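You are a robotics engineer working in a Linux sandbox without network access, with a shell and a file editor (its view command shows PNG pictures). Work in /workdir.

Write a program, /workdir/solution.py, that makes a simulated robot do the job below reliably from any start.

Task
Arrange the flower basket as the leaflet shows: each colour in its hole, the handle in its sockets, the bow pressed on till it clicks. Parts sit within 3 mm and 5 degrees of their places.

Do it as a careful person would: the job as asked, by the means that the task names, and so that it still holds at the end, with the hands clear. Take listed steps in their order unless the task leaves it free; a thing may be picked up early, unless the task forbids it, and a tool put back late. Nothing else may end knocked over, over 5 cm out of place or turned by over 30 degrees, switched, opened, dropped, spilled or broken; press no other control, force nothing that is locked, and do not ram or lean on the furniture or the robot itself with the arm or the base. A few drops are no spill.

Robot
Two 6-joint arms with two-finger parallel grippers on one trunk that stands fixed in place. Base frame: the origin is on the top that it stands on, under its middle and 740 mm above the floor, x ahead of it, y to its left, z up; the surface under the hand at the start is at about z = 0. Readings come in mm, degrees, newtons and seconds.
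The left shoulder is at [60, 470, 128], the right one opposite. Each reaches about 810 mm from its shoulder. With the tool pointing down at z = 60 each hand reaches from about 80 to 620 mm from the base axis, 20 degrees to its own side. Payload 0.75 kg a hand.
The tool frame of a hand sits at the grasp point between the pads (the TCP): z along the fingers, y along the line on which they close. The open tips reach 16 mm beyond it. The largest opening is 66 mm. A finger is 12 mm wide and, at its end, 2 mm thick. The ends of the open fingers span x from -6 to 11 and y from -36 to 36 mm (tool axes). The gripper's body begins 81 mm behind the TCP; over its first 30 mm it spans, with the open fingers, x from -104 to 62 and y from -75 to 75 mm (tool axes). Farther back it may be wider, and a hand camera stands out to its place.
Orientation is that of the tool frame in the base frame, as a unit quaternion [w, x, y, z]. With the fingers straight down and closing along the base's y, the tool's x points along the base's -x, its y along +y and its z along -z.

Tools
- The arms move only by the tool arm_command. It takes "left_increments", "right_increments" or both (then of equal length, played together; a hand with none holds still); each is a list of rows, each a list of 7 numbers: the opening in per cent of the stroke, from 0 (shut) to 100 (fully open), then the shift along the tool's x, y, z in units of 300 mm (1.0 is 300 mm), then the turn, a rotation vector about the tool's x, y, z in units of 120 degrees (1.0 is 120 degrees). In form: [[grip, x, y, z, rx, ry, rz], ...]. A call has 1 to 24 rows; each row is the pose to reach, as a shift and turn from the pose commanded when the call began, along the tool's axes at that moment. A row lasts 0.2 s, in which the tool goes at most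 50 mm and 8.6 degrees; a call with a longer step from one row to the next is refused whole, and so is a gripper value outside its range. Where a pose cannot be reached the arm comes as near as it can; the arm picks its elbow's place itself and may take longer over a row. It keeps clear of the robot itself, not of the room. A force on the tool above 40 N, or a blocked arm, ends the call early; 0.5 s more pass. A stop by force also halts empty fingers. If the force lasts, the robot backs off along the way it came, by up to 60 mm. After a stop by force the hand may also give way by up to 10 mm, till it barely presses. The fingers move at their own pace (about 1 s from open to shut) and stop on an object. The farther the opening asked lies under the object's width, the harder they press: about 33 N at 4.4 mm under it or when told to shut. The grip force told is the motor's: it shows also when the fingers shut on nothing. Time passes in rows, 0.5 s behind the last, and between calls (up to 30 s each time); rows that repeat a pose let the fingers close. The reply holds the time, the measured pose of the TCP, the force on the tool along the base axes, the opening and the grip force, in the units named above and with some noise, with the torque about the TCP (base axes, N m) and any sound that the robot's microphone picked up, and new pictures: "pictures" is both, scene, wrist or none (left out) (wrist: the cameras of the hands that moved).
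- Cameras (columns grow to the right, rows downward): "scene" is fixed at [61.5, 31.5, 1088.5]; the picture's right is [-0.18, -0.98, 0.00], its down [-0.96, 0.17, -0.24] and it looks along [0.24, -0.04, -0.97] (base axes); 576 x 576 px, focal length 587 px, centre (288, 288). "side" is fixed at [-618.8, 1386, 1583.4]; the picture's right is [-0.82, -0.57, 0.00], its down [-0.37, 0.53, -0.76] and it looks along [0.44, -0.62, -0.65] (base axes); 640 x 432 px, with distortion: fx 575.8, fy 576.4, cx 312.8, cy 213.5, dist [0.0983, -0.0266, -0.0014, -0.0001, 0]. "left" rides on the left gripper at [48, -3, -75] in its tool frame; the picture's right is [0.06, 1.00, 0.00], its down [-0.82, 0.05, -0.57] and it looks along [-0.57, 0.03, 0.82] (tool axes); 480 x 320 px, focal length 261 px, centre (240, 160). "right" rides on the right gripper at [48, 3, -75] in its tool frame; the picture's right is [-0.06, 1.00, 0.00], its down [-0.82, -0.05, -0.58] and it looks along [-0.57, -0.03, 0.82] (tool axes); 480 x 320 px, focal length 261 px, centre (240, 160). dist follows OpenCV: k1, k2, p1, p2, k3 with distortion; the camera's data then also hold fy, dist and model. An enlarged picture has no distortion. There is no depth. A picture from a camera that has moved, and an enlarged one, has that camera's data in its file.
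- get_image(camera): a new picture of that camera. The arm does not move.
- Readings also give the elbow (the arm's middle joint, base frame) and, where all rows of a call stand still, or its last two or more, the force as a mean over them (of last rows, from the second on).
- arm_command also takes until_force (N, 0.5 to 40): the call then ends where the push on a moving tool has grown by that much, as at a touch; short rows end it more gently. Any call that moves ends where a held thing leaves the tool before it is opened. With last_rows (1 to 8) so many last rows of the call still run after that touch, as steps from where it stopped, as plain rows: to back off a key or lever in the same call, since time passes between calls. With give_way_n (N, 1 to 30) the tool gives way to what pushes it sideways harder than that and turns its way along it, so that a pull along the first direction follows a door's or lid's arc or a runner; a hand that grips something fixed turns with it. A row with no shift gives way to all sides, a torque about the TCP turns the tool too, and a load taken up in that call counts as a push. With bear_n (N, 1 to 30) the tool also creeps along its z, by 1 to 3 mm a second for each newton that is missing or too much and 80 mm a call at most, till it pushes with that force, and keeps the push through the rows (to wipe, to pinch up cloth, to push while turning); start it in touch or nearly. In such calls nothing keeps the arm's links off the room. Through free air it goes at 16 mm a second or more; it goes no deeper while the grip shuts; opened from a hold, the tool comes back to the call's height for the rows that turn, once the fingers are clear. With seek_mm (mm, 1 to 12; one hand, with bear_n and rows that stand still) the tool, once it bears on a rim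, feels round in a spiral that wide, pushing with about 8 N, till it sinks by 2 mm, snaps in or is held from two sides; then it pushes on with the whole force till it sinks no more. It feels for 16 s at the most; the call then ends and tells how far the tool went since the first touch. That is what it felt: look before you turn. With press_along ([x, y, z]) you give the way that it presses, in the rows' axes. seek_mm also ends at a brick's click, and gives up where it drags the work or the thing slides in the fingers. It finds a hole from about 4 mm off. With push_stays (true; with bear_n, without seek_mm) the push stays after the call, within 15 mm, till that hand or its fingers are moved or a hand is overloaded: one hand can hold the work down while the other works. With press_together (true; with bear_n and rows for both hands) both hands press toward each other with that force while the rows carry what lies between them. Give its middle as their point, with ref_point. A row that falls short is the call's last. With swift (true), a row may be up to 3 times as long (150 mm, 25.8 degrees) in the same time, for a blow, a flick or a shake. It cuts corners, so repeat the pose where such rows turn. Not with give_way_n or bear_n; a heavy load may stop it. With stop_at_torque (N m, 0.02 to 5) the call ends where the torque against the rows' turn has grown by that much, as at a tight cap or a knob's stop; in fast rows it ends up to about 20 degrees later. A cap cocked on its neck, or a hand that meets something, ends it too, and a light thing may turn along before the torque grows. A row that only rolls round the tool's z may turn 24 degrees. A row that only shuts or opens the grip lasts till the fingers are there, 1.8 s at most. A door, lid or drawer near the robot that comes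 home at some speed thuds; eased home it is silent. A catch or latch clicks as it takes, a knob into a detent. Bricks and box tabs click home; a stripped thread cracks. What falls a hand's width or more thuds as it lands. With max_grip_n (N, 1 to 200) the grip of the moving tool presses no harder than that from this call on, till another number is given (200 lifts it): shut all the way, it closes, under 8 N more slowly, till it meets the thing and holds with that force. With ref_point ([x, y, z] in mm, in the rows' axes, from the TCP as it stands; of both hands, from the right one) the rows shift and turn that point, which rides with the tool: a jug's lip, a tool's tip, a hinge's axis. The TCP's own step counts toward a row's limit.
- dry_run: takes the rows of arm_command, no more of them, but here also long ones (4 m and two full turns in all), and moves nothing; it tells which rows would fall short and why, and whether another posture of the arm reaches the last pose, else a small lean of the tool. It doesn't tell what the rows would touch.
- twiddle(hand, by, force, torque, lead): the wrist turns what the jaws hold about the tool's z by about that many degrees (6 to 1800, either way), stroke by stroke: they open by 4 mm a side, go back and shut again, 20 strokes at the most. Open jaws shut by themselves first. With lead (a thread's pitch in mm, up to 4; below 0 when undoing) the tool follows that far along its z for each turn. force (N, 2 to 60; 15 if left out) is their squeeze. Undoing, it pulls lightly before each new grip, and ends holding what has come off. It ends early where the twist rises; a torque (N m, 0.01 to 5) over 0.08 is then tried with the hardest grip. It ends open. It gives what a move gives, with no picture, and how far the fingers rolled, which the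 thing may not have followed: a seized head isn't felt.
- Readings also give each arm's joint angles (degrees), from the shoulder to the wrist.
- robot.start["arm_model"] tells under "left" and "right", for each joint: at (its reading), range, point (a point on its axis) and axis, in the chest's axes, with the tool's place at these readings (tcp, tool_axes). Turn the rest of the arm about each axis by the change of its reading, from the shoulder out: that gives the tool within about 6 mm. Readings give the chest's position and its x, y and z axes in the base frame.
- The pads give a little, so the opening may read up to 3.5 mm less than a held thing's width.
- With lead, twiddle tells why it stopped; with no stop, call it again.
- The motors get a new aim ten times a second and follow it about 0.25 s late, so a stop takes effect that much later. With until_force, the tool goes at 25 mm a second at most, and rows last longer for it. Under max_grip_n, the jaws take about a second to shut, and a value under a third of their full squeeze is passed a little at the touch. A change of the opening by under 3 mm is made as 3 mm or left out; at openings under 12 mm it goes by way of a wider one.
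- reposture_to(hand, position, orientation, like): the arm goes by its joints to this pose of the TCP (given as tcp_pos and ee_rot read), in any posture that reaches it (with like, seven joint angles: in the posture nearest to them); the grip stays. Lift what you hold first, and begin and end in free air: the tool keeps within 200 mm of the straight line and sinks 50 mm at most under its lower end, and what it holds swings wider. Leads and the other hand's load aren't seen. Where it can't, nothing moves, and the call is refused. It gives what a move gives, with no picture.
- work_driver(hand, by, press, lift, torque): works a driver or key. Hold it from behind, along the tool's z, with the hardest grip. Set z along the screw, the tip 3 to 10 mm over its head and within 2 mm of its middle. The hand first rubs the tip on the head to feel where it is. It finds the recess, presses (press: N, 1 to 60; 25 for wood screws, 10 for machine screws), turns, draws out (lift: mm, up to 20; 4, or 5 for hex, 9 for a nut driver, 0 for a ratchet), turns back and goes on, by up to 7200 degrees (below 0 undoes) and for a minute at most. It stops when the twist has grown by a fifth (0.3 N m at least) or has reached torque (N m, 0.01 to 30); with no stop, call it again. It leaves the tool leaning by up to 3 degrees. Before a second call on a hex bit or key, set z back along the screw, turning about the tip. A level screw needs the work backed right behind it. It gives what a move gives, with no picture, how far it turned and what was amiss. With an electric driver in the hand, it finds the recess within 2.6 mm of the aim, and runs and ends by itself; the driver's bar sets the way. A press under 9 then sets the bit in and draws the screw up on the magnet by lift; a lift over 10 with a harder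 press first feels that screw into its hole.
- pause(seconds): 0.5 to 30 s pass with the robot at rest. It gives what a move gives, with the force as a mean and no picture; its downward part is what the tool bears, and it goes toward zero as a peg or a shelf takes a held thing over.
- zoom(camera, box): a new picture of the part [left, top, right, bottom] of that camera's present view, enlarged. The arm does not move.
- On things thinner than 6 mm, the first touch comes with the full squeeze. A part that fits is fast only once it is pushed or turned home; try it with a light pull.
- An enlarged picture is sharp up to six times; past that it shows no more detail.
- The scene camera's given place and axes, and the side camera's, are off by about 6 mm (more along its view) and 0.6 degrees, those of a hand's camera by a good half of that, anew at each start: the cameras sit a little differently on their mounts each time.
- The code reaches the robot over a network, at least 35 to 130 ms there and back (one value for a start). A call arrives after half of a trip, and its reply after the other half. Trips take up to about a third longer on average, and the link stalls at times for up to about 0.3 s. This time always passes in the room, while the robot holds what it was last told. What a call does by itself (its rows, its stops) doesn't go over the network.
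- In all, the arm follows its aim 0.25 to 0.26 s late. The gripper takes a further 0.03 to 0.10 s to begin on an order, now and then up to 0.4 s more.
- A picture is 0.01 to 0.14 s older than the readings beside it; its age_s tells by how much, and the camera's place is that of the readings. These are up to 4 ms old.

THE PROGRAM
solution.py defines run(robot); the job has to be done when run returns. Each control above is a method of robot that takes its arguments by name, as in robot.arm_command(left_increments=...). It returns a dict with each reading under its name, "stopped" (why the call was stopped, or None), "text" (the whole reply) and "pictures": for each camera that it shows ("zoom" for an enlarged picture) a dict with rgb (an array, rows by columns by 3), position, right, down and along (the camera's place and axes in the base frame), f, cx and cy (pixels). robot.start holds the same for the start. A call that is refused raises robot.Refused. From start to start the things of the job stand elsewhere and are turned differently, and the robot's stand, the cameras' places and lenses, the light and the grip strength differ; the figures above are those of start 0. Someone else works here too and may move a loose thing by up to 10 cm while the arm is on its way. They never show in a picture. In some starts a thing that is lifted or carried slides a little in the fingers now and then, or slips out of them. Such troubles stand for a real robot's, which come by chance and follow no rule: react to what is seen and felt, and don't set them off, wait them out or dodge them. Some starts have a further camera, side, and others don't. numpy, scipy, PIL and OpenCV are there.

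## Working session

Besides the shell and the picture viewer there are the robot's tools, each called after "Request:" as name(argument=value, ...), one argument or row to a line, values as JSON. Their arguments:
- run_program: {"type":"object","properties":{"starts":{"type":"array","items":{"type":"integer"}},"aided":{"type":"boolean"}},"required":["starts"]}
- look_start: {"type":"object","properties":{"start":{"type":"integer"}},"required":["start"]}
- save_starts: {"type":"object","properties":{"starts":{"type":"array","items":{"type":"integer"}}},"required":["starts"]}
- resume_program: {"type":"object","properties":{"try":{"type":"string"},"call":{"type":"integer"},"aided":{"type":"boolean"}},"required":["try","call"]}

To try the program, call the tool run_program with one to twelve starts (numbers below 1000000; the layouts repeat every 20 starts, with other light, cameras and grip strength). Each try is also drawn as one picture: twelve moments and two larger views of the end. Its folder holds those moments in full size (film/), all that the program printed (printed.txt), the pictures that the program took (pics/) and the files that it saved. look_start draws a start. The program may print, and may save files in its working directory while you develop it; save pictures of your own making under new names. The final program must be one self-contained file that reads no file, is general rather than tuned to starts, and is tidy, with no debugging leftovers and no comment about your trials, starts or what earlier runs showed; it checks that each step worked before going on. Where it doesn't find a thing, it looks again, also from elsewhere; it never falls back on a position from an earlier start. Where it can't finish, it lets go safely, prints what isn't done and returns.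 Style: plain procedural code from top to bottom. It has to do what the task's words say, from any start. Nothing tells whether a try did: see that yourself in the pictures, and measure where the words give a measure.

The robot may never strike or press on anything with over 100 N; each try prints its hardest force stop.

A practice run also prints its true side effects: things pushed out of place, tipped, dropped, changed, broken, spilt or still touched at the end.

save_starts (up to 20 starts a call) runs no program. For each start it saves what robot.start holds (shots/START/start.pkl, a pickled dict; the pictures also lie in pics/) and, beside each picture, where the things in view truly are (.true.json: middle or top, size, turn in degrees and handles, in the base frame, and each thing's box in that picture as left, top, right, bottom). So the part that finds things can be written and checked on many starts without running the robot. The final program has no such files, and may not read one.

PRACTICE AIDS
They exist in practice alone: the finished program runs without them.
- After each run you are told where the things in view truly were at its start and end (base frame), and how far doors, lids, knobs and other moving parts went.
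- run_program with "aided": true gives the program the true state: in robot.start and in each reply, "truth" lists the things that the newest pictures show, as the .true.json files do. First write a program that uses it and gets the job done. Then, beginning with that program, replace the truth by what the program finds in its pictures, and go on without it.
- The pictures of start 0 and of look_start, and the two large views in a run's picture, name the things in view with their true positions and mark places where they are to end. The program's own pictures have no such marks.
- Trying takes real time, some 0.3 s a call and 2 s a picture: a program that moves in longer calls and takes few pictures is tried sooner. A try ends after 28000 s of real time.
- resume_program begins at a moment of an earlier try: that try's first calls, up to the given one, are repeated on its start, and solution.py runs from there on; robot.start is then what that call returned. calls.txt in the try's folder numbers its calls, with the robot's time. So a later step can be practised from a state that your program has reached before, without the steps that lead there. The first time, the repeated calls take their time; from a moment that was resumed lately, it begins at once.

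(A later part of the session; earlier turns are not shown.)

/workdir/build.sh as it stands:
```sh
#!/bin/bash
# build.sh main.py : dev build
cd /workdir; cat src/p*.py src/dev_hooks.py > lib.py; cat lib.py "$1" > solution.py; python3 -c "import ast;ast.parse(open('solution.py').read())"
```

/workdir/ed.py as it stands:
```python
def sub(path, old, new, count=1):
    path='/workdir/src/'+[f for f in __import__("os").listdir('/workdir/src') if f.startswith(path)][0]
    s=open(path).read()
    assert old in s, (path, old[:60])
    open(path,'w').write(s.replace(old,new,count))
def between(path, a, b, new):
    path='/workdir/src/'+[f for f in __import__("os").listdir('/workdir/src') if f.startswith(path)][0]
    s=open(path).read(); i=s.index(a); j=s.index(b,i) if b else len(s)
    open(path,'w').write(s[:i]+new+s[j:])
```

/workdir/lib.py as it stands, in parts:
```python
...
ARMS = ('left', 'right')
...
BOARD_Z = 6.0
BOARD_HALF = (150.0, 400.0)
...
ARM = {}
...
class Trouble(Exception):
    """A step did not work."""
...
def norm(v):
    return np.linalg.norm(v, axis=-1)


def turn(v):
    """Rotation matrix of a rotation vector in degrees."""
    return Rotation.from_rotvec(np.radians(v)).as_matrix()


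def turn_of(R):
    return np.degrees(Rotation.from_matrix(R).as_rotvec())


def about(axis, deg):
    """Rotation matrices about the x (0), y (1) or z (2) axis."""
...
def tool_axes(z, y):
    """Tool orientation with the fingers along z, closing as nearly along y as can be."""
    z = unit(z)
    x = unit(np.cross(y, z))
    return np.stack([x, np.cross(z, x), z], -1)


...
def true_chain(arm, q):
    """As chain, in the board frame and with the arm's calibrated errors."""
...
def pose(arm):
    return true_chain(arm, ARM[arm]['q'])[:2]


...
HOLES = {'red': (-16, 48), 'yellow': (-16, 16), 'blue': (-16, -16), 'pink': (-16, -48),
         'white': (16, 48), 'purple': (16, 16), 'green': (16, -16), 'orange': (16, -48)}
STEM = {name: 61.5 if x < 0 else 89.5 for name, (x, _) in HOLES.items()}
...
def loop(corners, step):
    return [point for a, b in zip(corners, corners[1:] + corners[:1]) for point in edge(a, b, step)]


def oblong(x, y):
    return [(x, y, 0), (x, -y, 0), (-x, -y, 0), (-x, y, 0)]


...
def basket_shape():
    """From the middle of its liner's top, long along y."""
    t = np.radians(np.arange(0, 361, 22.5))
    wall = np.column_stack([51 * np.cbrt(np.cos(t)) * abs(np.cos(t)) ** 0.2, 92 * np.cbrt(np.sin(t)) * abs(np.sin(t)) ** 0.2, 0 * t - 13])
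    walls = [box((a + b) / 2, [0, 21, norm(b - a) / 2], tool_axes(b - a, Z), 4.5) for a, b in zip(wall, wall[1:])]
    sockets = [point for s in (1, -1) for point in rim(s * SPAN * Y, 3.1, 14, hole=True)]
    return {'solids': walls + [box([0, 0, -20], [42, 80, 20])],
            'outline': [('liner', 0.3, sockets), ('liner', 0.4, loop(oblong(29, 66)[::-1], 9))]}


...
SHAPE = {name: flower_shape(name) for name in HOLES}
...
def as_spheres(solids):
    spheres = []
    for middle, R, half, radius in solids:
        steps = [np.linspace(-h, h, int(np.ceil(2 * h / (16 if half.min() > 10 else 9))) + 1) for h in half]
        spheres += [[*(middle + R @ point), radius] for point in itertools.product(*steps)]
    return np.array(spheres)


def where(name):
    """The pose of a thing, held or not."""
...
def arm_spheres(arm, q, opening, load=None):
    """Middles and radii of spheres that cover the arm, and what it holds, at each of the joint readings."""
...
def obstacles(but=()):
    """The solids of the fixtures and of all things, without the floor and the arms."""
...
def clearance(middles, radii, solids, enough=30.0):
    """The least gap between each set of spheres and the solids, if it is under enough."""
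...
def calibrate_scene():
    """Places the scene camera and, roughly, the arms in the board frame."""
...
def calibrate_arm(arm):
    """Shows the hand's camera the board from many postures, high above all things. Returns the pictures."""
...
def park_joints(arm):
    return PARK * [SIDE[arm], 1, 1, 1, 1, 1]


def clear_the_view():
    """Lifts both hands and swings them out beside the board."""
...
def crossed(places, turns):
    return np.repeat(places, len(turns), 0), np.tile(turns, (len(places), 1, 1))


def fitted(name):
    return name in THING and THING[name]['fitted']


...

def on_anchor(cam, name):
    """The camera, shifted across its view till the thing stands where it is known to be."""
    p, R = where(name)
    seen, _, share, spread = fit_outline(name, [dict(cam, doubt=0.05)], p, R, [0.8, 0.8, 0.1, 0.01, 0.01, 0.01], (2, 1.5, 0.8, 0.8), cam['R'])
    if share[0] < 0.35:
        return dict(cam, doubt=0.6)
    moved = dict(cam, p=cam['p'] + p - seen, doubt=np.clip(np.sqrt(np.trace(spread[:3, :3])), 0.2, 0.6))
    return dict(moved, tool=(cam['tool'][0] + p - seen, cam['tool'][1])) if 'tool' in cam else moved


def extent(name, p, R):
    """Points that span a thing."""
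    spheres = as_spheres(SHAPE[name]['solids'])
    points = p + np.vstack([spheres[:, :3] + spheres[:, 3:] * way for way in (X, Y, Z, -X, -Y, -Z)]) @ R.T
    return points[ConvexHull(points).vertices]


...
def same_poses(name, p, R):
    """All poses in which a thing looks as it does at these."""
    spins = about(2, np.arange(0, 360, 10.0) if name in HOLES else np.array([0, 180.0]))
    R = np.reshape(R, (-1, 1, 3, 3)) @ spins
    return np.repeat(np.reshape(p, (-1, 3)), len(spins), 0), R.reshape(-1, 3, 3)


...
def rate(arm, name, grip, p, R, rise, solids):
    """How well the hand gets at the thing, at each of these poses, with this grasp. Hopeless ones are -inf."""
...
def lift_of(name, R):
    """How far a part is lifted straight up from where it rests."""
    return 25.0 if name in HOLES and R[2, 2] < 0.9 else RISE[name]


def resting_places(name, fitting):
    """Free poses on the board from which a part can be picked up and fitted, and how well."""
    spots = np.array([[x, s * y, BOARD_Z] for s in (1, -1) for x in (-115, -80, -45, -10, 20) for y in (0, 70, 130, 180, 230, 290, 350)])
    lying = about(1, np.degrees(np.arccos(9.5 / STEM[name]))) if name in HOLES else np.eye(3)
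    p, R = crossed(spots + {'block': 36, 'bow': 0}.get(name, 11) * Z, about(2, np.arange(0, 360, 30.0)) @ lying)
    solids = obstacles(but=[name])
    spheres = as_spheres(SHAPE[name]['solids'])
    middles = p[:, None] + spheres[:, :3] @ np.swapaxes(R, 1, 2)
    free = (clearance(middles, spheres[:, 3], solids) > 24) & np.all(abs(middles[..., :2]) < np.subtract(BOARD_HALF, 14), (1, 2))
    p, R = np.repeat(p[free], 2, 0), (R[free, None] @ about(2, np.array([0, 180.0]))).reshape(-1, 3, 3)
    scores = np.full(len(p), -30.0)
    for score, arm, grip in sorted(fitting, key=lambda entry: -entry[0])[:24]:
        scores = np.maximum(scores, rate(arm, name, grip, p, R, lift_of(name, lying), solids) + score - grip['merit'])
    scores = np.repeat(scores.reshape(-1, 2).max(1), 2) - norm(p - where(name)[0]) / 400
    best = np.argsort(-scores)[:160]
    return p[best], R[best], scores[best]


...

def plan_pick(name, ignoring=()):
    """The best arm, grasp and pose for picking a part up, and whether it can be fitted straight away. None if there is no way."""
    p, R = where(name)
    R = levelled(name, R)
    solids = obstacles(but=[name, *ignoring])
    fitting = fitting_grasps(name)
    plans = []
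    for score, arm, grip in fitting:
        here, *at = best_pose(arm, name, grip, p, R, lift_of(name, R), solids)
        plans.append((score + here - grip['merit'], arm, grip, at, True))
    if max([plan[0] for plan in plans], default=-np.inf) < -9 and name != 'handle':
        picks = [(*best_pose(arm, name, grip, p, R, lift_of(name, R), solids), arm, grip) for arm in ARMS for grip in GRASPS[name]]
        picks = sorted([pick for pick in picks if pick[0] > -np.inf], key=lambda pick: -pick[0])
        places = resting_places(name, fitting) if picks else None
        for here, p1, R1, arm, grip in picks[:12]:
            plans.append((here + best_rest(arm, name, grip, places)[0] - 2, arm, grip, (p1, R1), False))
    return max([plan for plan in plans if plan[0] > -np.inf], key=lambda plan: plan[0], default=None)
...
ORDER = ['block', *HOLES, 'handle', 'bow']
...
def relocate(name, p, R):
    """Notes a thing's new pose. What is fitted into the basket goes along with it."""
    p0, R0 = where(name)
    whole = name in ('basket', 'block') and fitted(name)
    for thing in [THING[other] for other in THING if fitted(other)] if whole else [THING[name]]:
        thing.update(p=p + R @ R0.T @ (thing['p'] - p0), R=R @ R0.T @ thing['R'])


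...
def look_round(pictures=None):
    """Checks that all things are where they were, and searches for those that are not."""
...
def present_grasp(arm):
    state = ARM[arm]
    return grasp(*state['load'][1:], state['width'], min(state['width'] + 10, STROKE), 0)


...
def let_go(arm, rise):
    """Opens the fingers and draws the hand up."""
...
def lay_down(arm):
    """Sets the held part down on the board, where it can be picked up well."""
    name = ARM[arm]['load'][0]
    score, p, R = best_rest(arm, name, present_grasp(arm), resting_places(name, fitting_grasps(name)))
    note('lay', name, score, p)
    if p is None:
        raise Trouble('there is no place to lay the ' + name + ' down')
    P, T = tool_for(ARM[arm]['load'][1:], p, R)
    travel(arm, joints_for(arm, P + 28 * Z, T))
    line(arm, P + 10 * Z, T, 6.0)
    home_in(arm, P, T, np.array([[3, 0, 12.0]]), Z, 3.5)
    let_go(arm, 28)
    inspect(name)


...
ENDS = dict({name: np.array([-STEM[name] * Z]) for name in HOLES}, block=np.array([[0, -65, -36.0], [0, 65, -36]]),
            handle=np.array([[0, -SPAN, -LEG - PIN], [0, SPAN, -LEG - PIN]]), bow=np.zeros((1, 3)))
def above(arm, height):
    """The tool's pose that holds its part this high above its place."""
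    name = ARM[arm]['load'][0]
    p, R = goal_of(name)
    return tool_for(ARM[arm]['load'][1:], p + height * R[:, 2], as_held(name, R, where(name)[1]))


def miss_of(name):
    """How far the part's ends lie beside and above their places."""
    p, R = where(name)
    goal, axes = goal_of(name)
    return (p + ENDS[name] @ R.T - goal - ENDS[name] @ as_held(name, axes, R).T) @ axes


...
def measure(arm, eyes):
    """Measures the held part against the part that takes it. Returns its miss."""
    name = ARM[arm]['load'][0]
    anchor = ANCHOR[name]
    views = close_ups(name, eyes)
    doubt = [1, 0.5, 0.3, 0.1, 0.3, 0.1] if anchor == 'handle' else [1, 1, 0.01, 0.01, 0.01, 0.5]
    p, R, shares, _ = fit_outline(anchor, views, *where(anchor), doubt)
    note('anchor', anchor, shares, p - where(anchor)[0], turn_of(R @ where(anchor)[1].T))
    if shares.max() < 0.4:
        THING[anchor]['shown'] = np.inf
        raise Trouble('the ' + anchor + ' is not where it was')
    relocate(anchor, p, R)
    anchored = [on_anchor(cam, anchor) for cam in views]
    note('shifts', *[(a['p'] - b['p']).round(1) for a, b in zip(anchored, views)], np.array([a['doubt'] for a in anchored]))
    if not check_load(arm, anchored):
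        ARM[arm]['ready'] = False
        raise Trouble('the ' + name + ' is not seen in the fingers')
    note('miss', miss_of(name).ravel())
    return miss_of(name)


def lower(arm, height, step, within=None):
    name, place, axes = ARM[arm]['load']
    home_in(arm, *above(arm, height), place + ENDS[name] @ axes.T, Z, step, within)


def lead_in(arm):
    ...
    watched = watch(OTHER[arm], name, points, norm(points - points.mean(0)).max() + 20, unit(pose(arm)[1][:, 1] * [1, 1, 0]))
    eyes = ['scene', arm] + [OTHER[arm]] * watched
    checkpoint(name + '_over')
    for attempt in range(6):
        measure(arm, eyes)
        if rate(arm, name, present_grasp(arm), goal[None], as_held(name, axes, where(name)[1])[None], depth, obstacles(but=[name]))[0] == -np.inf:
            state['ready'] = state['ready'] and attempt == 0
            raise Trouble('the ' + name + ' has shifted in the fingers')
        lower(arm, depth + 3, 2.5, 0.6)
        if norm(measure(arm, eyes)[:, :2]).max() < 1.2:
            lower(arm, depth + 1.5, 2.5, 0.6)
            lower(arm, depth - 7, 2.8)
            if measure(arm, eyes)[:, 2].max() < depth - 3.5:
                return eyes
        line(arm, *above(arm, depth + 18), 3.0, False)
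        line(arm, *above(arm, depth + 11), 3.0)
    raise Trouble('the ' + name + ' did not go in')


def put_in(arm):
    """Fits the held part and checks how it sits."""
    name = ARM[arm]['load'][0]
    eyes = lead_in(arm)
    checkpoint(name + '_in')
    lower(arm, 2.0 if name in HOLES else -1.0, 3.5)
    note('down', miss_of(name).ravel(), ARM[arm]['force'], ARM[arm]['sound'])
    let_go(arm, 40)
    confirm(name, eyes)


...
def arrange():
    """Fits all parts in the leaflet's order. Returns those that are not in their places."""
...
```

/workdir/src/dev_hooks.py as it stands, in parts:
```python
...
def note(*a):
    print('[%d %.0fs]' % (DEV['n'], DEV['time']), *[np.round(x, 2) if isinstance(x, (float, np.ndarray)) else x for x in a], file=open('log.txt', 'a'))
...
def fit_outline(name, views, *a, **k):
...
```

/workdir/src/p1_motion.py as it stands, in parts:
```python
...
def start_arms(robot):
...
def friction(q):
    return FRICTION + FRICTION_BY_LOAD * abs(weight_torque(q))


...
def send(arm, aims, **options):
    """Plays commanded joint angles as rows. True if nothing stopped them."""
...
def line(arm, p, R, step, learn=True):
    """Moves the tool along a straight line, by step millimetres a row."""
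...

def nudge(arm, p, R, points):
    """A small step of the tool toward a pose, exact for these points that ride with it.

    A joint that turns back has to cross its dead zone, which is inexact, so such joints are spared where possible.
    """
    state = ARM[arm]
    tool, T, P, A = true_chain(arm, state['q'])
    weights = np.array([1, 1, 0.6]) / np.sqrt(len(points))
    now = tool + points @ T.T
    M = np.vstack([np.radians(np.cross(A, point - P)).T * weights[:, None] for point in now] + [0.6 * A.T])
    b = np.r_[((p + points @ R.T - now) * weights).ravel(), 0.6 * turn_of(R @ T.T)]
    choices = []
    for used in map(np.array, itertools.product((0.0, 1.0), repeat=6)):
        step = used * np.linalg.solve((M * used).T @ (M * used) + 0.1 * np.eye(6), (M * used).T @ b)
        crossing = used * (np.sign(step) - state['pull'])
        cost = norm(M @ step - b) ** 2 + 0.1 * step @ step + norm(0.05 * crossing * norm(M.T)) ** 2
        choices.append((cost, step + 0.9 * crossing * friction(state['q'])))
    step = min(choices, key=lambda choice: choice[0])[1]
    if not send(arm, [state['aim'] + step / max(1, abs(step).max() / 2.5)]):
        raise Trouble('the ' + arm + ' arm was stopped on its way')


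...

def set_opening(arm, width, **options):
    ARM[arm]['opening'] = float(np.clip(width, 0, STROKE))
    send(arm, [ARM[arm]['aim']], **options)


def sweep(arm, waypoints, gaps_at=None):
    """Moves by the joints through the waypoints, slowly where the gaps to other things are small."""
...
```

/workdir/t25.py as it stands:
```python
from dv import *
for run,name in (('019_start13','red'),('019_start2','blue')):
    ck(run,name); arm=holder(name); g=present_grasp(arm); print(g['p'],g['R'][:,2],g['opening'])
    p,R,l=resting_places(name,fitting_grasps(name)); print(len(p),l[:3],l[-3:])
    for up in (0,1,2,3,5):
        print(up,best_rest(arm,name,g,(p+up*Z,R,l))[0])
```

```bash
cd /workdir && python3 - <<'E'
from ed import *
between('p1','def nudge(','def set_opening','''def nudge(arm, points, shifts, spin):
    """A small step that shifts these points, which ride with the tool, and turns the tool.

    A joint that turns back has to cross its dead zone, which is inexact, so such joints are spared where possible.
    """
    state = ARM[arm]
    tool, T, P, A = true_chain(arm, state['q'])
    weights = np.array([1, 1, 0.7]) / np.sqrt(len(points))
    M = np.vstack([np.radians(np.cross(A, tool + T @ point - P)).T * weights[:, None] for point in points] + [0.7 * A.T])
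    b = np.r_[(shifts * weights).ravel(), 0.7 * spin]
    choices = []
    for used in map(np.array, itertools.product((0.0, 1.0), repeat=6)):
        step = used * np.linalg.solve((M * used).T @ (M * used) + 0.1 * np.eye(6), (M * used).T @ b)
        crossing = used * (np.sign(step) - state['pull'])
        cost = norm(M @ step - b) ** 2 + 0.1 * step @ step + norm(0.05 * crossing * norm(M.T)) ** 2
        choices.append((cost, step + 0.8 * crossing * friction(state['q'])))
    step = min(choices, key=lambda choice: choice[0])[1]
    if not send(arm, [state['aim'] + step / max(1, abs(step).max() / 2.5)]):
        raise Trouble('the ' + arm + ' arm was stopped on its way')


def home_in(arm, p, R, points, way, step, within=None):
    """Comes down the way to a pose in small steps, then, if within is given, brings the points that near their places."""
    steps = None
    for count in itertools.count():
        tool, T = pose(arm)
        miss = tool + points @ T.T - p - points @ R.T
        height = miss.mean(0) @ way
        steps = steps or max(1, int(height / step + 0.7))
        if count >= steps and (not within or count >= steps + 3 or norm(miss * [1, 1, 0.5]).max() < within):
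            note('home_in', count - steps, miss.ravel(), turn_of(T @ R.T))
            return
        down = np.clip(height / max(steps - count, 1.3 if within else 1), -step, 1.3 * step)
        nudge(arm, points, 0.65 * (height * way - miss) - down * way, 0.5 * turn_of(R @ T.T))


''')
sub('p6','''    whole = name in ('basket', 'block') and fitted(name)
''','''    spin = turn(turn_of(R @ R0.T))
    whole = name in ('basket', 'block') and fitted(name)
''')
sub('p6',"thing.update(p=p + R @ R0.T @ (thing['p'] - p0), R=R @ R0.T @ thing['R'])","thing.update(p=p + spin @ (thing['p'] - p0), R=spin @ thing['R'])")
sub('p2',"loop(oblong(29, 66)[::-1], 9)","loop(oblong(28.7, 65.7)[::-1], 9)")
between('p4','def on_anchor','def extent','''def on_anchor(cam, name):
    """The camera, shifted across its view till the thing stands where it is known to be."""
    p, R = where(name)
    seen, _, share, spread = fit_outline(name, [dict(cam, doubt=0.05)], p, R, [0.5, 0.5, 0.1, 0.01, 0.01, 0.01], (1.3, 1, 0.8, 0.8), cam['R'])
    if share[0] < 0.6 or norm(p - seen) > 1.5:
        return dict(cam, doubt=0.6)
    moved = dict(cam, p=cam['p'] + p - seen, doubt=np.clip(1.5 * np.sqrt(np.trace(spread[:3, :3])), 0.2, 0.6))
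    return dict(moved, tool=(cam['tool'][0] + p - seen, cam['tool'][1])) if 'tool' in cam else moved


''')
between('p5','def resting_places','def plan_pick','''def free_poses(name, height, R):
    """Poses of a part on the board, at this height and turned from R about the upright, that are clear of all else."""
    spots = np.array([[x, s * y, height] for s in (1, -1) for x in (-115, -80, -45, -10, 20) for y in (0, 70, 130, 180, 230, 290, 350)])
    p, R = crossed(spots, about(2, np.arange(0, 360, 30.0)) @ R)
    spheres = as_spheres(SHAPE[name]['solids'])
    middles = p[:, None] + spheres[:, :3] @ np.swapaxes(R, 1, 2)
    free = clearance(middles, spheres[:, 3], obstacles(but=[name])) > 24
    free &= np.all(abs(middles[..., :2]) < np.subtract(BOARD_HALF, 14), (1, 2))
    return p[free], R[free]


def resting_places(name, fitting):
    """Free poses on the board from which a part can be picked up and fitted, and how well."""
    lying = about(1, np.degrees(np.arccos(9.5 / STEM[name]))) if name in HOLES else np.eye(3)
    p, R = free_poses(name, BOARD_Z + {'block': 36, 'bow': 0}.get(name, 11), lying)
    p, R = np.repeat(p, 2, 0), (R[:, None] @ about(2, np.array([0, 180.0]))).reshape(-1, 3, 3)
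    solids = obstacles(but=[name])
    scores = np.full(len(p), -30.0)
    for score, arm, grip in sorted(fitting, key=lambda entry: -entry[0])[:24]:
        scores = np.maximum(scores, rate(arm, name, grip, p, R, lift_of(name, lying), solids) + score - grip['merit'])
    scores = np.repeat(scores.reshape(-1, 2).max(1), 2) - norm(p - where(name)[0]) / 400
    best = np.argsort(-scores)[:160]
    return p[best], R[best], scores[best]


def best_rest(arm, name, grip, places):
    """Of these places, the one that is best for letting a part go from this grasp, just above the board, and its score."""
    p, R, later = places
    if name in HOLES and abs(grip['R'][1, 2]) > 0.1:
        p, R, later = *same_poses(name, p[:60], R[:60]), np.repeat(later[:60], 36)
    elif name in HOLES:
        R = R @ tool_axes(grip['R'][:, 2], Y).T @ grip['R']
    solids = obstacles(but=[name])
    for drop in (1, 3, 6):
        scores = rate(arm, name, grip, p + drop * Z, R, 25.0, solids) + later - grip['merit'] - drop / 2
        if len(p) and scores.max() > -np.inf:
            return scores.max(), p[scores.argmax()] + drop * Z, R[scores.argmax()]
    return -np.inf, None, None


''')
sub('p6','''    note('lay', name, score, p)
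    if p is None:
''','''    if p is None:
        middles, radii = arm_spheres(arm, ARM[arm]['q'], present_grasp(arm)['opening'], ARM[arm]['load'])
        p, R = free_poses(name, BOARD_Z + where(name)[0][2] - (middles[0, :, 2] - radii).min(), where(name)[1])
        score, p, R = best_rest(arm, name, present_grasp(arm), (p, R, -norm(p - where(name)[0]) / 100))
    note('lay', name, score, p)
    if p is None:
''')
sub('p6',"""[1, 1, 0.01, 0.01, 0.01, 0.5]""","""[0.4, 0.4, 0.2 * (anchor == 'block') + 0.01, 0.01, 0.01, 0.3]""")
sub('p6',"""        lower(arm, depth + 3, 2.5, 0.6)
        if norm(measure(arm, eyes)[:, :2]).max() < 1.2:
            lower(arm, depth + 1.5, 2.5, 0.6)
            lower(arm, depth - 7, 2.8)
""","""        lower(arm, depth + 4, 2.5, 0.9)
        if norm(measure(arm, eyes)[:, :2]).max() < 1.8:
            lower(arm, depth - 7, 2.0)
""")
sub('p6',"""        line(arm, *above(arm, depth + 18), 3.0, False)
        line(arm, *above(arm, depth + 11), 3.0)""","""        line(arm, *above(arm, depth + 18), 3.0, False)
        line(arm, *above(arm, depth + 12), 3.0)""")
sub('p6',"""    let_go(arm, 40)
    confirm""","""    if name in ('handle', 'bow'):
        set_opening(arm, 0, max_grip_n=200)
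        for _ in range(7):
            load = ARM[arm]['load']
            nudge(arm, load[1] + ENDS[name] @ load[2].T, np.tile(-3 * Z, (len(ENDS[name]), 1)), np.zeros(3))
            note('press', miss_of(name).ravel(), ARM[arm]['force'], ARM[arm]['width'], ARM[arm]['sound'])
            if miss_of(name)[:, 2].max() < -3 or ARM[arm]['force'][2] > 30:
                break
        measure(arm, eyes)
        line(arm, *pose(arm), 3.0, False)
    let_go(arm, 40)
    confirm""")
E
cat > e10.py <<'E'


def run(robot):
    start_arms(robot)
    clear_the_view()
    calibrate_scene()
    pictures = []
    for arm in ARMS:
        pictures += calibrate_arm(arm)
        sweep(arm, [park_joints(arm)])
    look_round(pictures)
    ORDER[:] = ['block', 'handle', 'bow']
    print('Not done:', arrange())
E
./build.sh e10.py; python3 t25.py | head -4
```

```text
[ 2.52 -0.06  5.87] [-1.   -0.01  0.  ] 29.2
160 [-5.22 -5.22 -5.26] [-6.25 -6.28 -6.28]
0 -7.756663727640567
1 -6.75781517115447
```

Request:
run_program(
  starts=[8,2,5],
)

```text
start 8: the program ran to its end; ended at 651 s after 507 calls; force stops 0; side effects: none; picture: runs/020_start8/film.png
truly, at the start (base frame, mm): stem block middle [319.0, 329.0, 24.0], turned -176.0 degrees; red bud bunch middle [477.0, 397.0, 12.0], turned -20.0 degrees; yellow bud bunch middle [492.0, -323.0, 12.0], turned -28.0 degrees; blue bud bunch middle [549.0, -266.0, 8.0], turned -26.0 degrees; pink bud bunch middle [501.0, 113.0, 12.0], turned -78.0 degrees; white bud bunch middle [421.0, 225.0, 61.0], turned -90.0 degrees; purple bud bunch middle [421.0, -270.0, 61.0], turned -90.0 degrees; green bud bunch middle [419.0, 334.0, 61.0], turned -90.0 degrees; orange bud bunch middle [421.0, -160.0, 61.0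], turned -90.0 degrees; basket handle middle [310.0, -245.0, 97.0], turned -90.0 degrees; ribbon bow middle [202.0, -229.0, 14.0], turned 177.0 degrees; cane flower basket middle [345.0, 5.0, 32.0], turned -90.0 degrees; grey parts board middle [345.0, 5.0, 19.0], turned -90.0 degrees; basket leaflet middle [630.0, 5.0, 133.0], turned -90.0 degrees
truly, at the end (base frame, mm): stem block middle [346.0, 4.0, 46.0], turned 90.0 degrees; red bud bunch middle [477.0, 397.0, 12.0], turned -20.0 degrees; yellow bud bunch middle [492.0, -324.0, 12.0], turned -28.0 degrees; blue bud bunch middle [549.0, -266.0, 8.0], turned -26.0 degrees; pink bud bunch middle [501.0, 113.0, 12.0], turned -78.0 degrees; white bud bunch middle [421.0, 225.0, 61.0], turned -90.0 degrees; purple bud bunch middle [421.0, -270.0, 61.0], turned -90.0 degrees; green bud bunch middle [419.0, 334.0, 61.0], turned -90.0 degrees; orange bud bunch middle [421.0, -160.0, 61.0], turned -90.0 degrees; basket handle middle [345.0, 5.0, 113.0], turned -90.0 degrees; ribbon bow middle [202.0, -229.0, 14.0], turned 177.0 degrees
Giving up: the block was not found
Not done: ['block', 'handle', 'bow']

start 2: the program ran to its end; ended at 263 s after 221 calls; force stops 0; side effects: none; picture: runs/020_start2/film.png
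truly, at the start (base frame, mm): stem block middle [236.0, 267.0, 24.0], turned -79.0 degrees; red bud bunch middle [426.0, 270.0, 14.0], turned 144.0 degrees; yellow bud bunch middle [409.0, -386.0, 12.0], turned -133.0 degrees; blue bud bunch middle [425.0, -241.0, 16.0], turned 131.0 degrees; pink bud bunch middle [421.0, -35.0, 14.0], turned -144.0 degrees; white bud bunch middle [371.0, 225.0, 61.0], turned -90.0 degrees; purple bud bunch middle [371.0, -270.0, 61.0], turned -90.0 degrees; green bud bunch middle [369.0, 334.0, 61.0], turned -90.0 degrees; orange bud bunch middle [371.0, -160.0, 61.0], turned -90.0 degrees; basket handle middle [260.0, -245.0, 97.0], turned -90.0 degrees; ribbon bow middle [58.0, -174.0, 8.0], turned 161.0 degrees; cane flower basket middle [295.0, 5.0, 32.0], turned -90.0 degrees; grey parts board middle [295.0, 5.0, 19.0], turned -90.0 degrees; basket leaflet middle [581.0, 38.0, 133.0], turned -91.0 degrees
truly, at the end (base frame, mm): stem block middle [294.0, 5.0, 46.0], turned -90.0 degrees; red bud bunch middle [426.0, 270.0, 14.0], turned 144.0 degrees; yellow bud bunch middle [409.0, -386.0, 12.0], turned -133.0 degrees; blue bud bunch middle [425.0, -241.0, 16.0], turned 131.0 degrees; pink bud bunch middle [421.0, -35.0, 14.0], turned -144.0 degrees; white bud bunch middle [371.0, 225.0, 61.0], turned -90.0 degrees; purple bud bunch middle [371.0, -270.0, 61.0], turned -90.0 degrees; green bud bunch middle [369.0, 334.0, 61.0], turned -90.0 degrees; orange bud bunch middle [371.0, -160.0, 61.0], turned -90.0 degrees; basket handle middle [260.0, -245.0, 97.0], turned -90.0 degrees; ribbon bow middle [58.0, -174.0, 8.0], turned 161.0 degrees
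Giving up: the right arm was stopped on its way
Not done: ['handle', 'bow']

start 5: the program ran to its end; ended at 641 s after 701 calls; force stops 0; side effects: posy handle is still touched; picture: runs/020_start5/film.png
truly, at the start (base frame, mm): stem block middle [276.0, 278.0, 24.0], turned 142.0 degrees; red bud bunch middle [453.0, 404.0, 12.0], turned -19.0 degrees; yellow bud bunch middle [357.0, -305.0, 14.0], turned 119.0 degrees; blue bud bunch middle [497.0, -358.0, 12.0], turned -44.0 degrees; pink bud bunch middle [459.0, 115.0, 14.0], turned -51.0 degrees; white bud bunch middle [421.0, 225.0, 61.0], turned -90.0 degrees; purple bud bunch middle [421.0, -270.0, 61.0], turned -90.0 degrees; green bud bunch middle [419.0, 334.0, 61.0], turned -90.0 degrees; orange bud bunch middle [421.0, -160.0, 61.0], turned -90.0 degrees; basket handle middle [310.0, -245.0, 97.0], turned -90.0 degrees; ribbon bow middle [97.0, -146.0, 8.0], turned -106.0 degrees; cane flower basket middle [345.0, 5.0, 32.0], turned -90.0 degrees; grey parts board middle [345.0, 5.0, 19.0], turned -90.0 degrees; basket leaflet middle [620.0, 10.0, 133.0], turned -93.0 degrees
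truly, at the end (base frame, mm): stem block middle [345.0, 5.0, 46.0], turned 91.0 degrees; red bud bunch middle [453.0, 404.0, 12.0], turned -19.0 degrees; yellow bud bunch middle [357.0, -305.0, 14.0], turned 119.0 degrees; blue bud bunch middle [497.0, -357.0, 12.0], turned -44.0 degrees; pink bud bunch middle [459.0, 116.0, 14.0], turned -51.0 degrees; white bud bunch middle [421.0, 225.0, 61.0], turned -90.0 degrees; purple bud bunch middle [421.0, -270.0, 61.0], turned -90.0 degrees; green bud bunch middle [419.0, 334.0, 61.0], turned -90.0 degrees; orange bud bunch middle [421.0, -160.0, 61.0], turned -90.0 degrees; basket handle middle [334.0, 11.0, 170.0], turned -102.0 degrees; ribbon bow middle [97.0, -146.0, 8.0], turned -106.0 degrees; cane flower basket middle [345.0, 5.0, 32.0], turned -90.0 degrees; grey parts board middle [345.0, 5.0, 19.0], turned -90.0 degrees; basket leaflet middle [620.0, 10.0, 133.0], turned -93.0 degrees
Giving up: the left arm found no free way
Not done: ['handle', 'bow']
```

```bash
cd /workdir; f(){ ./lg $1 . 230 | sed -n "/seated block/,\$p" | grep -vE 'travel|shifts|CHECKPOINT handle real' | sed 's/  */ /g' | cut -c1-190; }; f 020_start8 | head -70; echo; f 020_start2 | head -14
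```

```text
[176 203s] seated block [-0.78 -0.06 -0.13] [-0.37 -0.09 0.01]
[189 222s] refit handle score 0.63 shares [0.87 0.89] p [ -35.14 -249.59 167.56] z [0. 0.01 1. ] moved [ 0.6 0.89 -1.76] 1.3
[189 222s] plan handle -3.43 right [3. 0. 9.] [-0.34 -0. -0.94] True
[194 231s] refit handle score 0.64 shares [0.63 0.85 0.89] p [ -35.1 -248.89 167.73] z [0.01 0.02 1. ] moved [0.05 0.71 0.17] 0.22
[205 242s] home_in 3 [-0.3 -0.27 0.24] [-0.87 -0.31 -0.12]
[206 243s] width 10.5
[209 247s] load handle score 0.51 shares [0.74] in hand [ 4.46 -0.74 10.89] change [ 1.29 -0.35 0.74] [-2.54 7.85 3.72]
[209 247s] bring handle -2.02
[215 262s] CHECKPOINT handle_over real 310s
[221 262s] anchor basket [0.81 0.86 0. 0. 0.67 0.72] [0.25 0.1 0. ] [-0. -0. 0.04]
[221 262s] load handle score 0.56 shares [0.89 0.92 0.44 0.36 0.98 0. ] in hand [ 4.01 -0.3 10.97] change [-0.45 0.45 0.08] [ 3.35 -4.53 -4.27]
[221 262s] miss [13.58 25.78 37.34 5.25 24.57 54.47]
[234 274s] home_in 3 [-3.16 5.14 7.12 -4.66 5.11 8.74] [0.62 0.05 0.57]
[240 274s] anchor basket [0.7 0.4 0. 0. 0.43 0.81] [-0.02 -0.08 -0. ] [-0. -0. -0.03]
[240 274s] load handle score 0.46 shares [1. 0.86 0.27 0.28 0.64 0. ] in hand [ 5.39 -0.25 11.36] change [1.38 0.05 0.39] [ 6.41 -3.59 -4.89]
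[240 274s] miss [20.96 14.79 26.04 13.45 14.23 36.67]
[248 279s] anchor basket [0.67 0.52 0. 0. 0.51 0.86] [-0.04 0.01 -0. ] [-0. -0. 0.]
[248 279s] load handle score 0.35 shares [0.58 0.73 0.47 0.58 0.19 0.04] in hand [ 3.44 -1.14 11.25] change [-1.94 -0.89 -0.11] [ 2.25 -0.82 -0.52]
[248 279s] miss [ 5.97 1.11 27.66 6.98 1.11 28.03]
[251 284s] home_in 1 [ 0.21 0.12 -1.11 0.13 0.12 -0.88] [ 0.09 -0.68 0.02]
[257 284s] anchor basket [0.67 0.66 0.08 0.08 0.25 0.75] [ 0.04 0.02 -0. ] [-0. -0. -0.04]
[257 284s] load handle score 0.36 shares [0.5 0.79 0.63 0.56 0.22 0.32] in hand [ 2.09 -1.38 10.88] change [-1.35 -0.24 -0.37] [-0.19 0.35 0.54]
[257 284s] miss [-0.87 0.13 22.64 -0.03 0.12 21.81]
[263 290s] home_in 0 [-0.71 -0.73 -0.36 -0.54 -0.72 -1.35] [-0.38 0.28 -0.06]
[269 290s] anchor basket [0.67 0.64 0. 0. 0.02 0.67] [ 0.12 -0.04 -0. ] [-0. -0. -0.06]
[269 290s] load handle score 0.35 shares [0.33 0.83 0.34 0.58 0.27 0.57] in hand [ 0.85 -1.41 10.79] change [-1.24 -0.03 -0.09] [-0.18 0.96 0.28]
[269 290s] miss [-1.44 -2.2 12.93 -1.35 -2.24 9.37]
[269 290s] CHECKPOINT handle_in real 376s
[273 295s] home_in 0 [ 0.46 0.21 1.03 0.32 0.2 -0.76] [-0.69 1.18 0.05]
[273 295s] down [ 0.46 0.21 0.03 0.33 0.2 -1.76] [5.6 6.5 2.4] 
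[275 297s] press [ 0.68 -0.04 -2.7 0.27 -0.05 -4.63] [5.3 6.5 2.8] 7.7 
[276 297s] press [ 0.39 0.04 -7.85 0.08 0.03 -9.77] [5.6 7.4 2.7] 7.7 
[282 297s] anchor basket [0.17 0.76 0. 0. 0.04 0.2 ] [ 0.11 0.08 -0. ] [-0. -0. -0.12]
[282 297s] load handle score 0.34 shares [0.17 1. 0.33 0.59 0.74 0.33] in hand [ 2.21 -1.32 9.73] change [ 1.36 0.09 -1.06] [-0.38 -0.42 0.64]
[282 297s] miss [-1.85 -0.7 -7.68 -1.02 -0.7 -8.72]
[292 305s] refit handle score 0.37 shares [0.12 1. 0.67 0.92 0.83 0.42] p [ -0.12 1.2 178.47] z [0.01 0. 1. ] moved [-4.98 1.18 2.82] 1.45
[292 305s] seated handle [-1.29 1.5 -5.32] [-0.58 0.47 -1.44]
[292 305s] TROUBLE the handle does not sit in its place
[301 321s] missing basket (np.float64(0.16491268447368426), np.float64(0.5452722517930131))
[343 390s] find basket 0.27 [-3.33 0.05 44.42] [-0. 0. 1.]
[343 390s] missing block (np.float64(0.14264007034554543), np.float64(0.897585884741235))
[343 390s] find block 0.32 [-2.46 -4.54 40.85] [-0.02 0.03 1. ]
[343 390s] CHECKPOINT block real 490s
[347 408s] refit basket score 0.34 shares [0.45 0.42] p [ 0.14 -0.42 44.3 ] z [0. 0.01 1. ] moved [ 3.48 -0.47 -0.12] 0.36
[349 408s] refit block score 0.57 shares [0.97] p [-2.12 -4.63 42.67] z [0. 0.04 1. ] moved [ 0.34 -0.09 1.82] 1.34
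[349 408s] TROUBLE the hands cannot get at the block
[356 413s] CHECKPOINT block real 511s
[361 423s] refit basket score 0.31 shares [0.34 0.45] p [ 1.09 0.24 44.35] z [0. 0.01 1. ] moved [0.95 0.66 0.04] 0.22
[361 423s] TROUBLE the basket is not where it was
[369 432s] missing basket False
[411 501s] find basket 0.18 [-37.62 -1.16 44.78] [-0.01 -0. 1. ]
[411 501s] CHECKPOINT block real 588s
[411 501s] TROUBLE the block was not found
[417 501s] missing basket False
[459 576s] find basket 0.18 [-37.07 1.08 44.59] [-0. 0. 1.]
[459 576s] CHECKPOINT block real 655s
[459 576s] TROUBLE the block was not found
[465 576s] missing basket False
[507 651s] find basket 0.18 [-37.06 0.97 44.64] [-0. -0. 1.]
[507 651s] CHECKPOINT block real 724s
[507 651s] TROUBLE the block was not found

[170 207s] seated block [-0.49 0.27 -0.18] [-0.23 -0.21 -0.13]
[181 227s] STOPPED stopped in row 13 (right hand): the arm was blocked (upper arm on something outside); the commanded pose is now the measured one
[181 227s] text: the right upper arm leant on something, up to 52 N | hardest press of base, trunk or arm so far: 43 N | stops so far: 1 | stopped in row 13 (right hand): the arm was blocked
[181 227s] TROUBLE the right arm was stopped on its way
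[182 228s] text: hardest press of base, trunk or arm so far: 43 N | stops so far: 1
[183 231s] text: the right upper arm leant on something, up to 5 N | hardest press of base, trunk or arm so far: 43 N | stops so far: 1
[191 236s] STOPPED stopped in row 13 (right hand): the arm was blocked (upper arm on something outside); the commanded pose is now the measured one
[191 236s] text: the right upper arm leant on something, up to 126 N | hardest press of base, trunk or arm so far: 125 N | stops so far: 2 | stopped in row 13 (right hand): the arm was block
[191 236s] TROUBLE the right arm was stopped on its way
[192 236s] text: the right upper arm leant on something, up to 11 N | hardest press of base, trunk or arm so far: 125 N | stops so far: 2
[193 240s] text: hardest press of base, trunk or arm so far: 125 N | stops so far: 2
[201 245s] STOPPED stopped in row 13 (right hand): the arm was blocked (upper arm on something outside); the commanded pose is now the measured one
[201 245s] text: the right upper arm leant on something, up to 51 N | hardest press of base, trunk or arm so far: 125 N | stops so far: 3 | stopped in row 13 (right hand): the arm was blocke
[201 245s] TROUBLE the right arm was stopped on its way
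```

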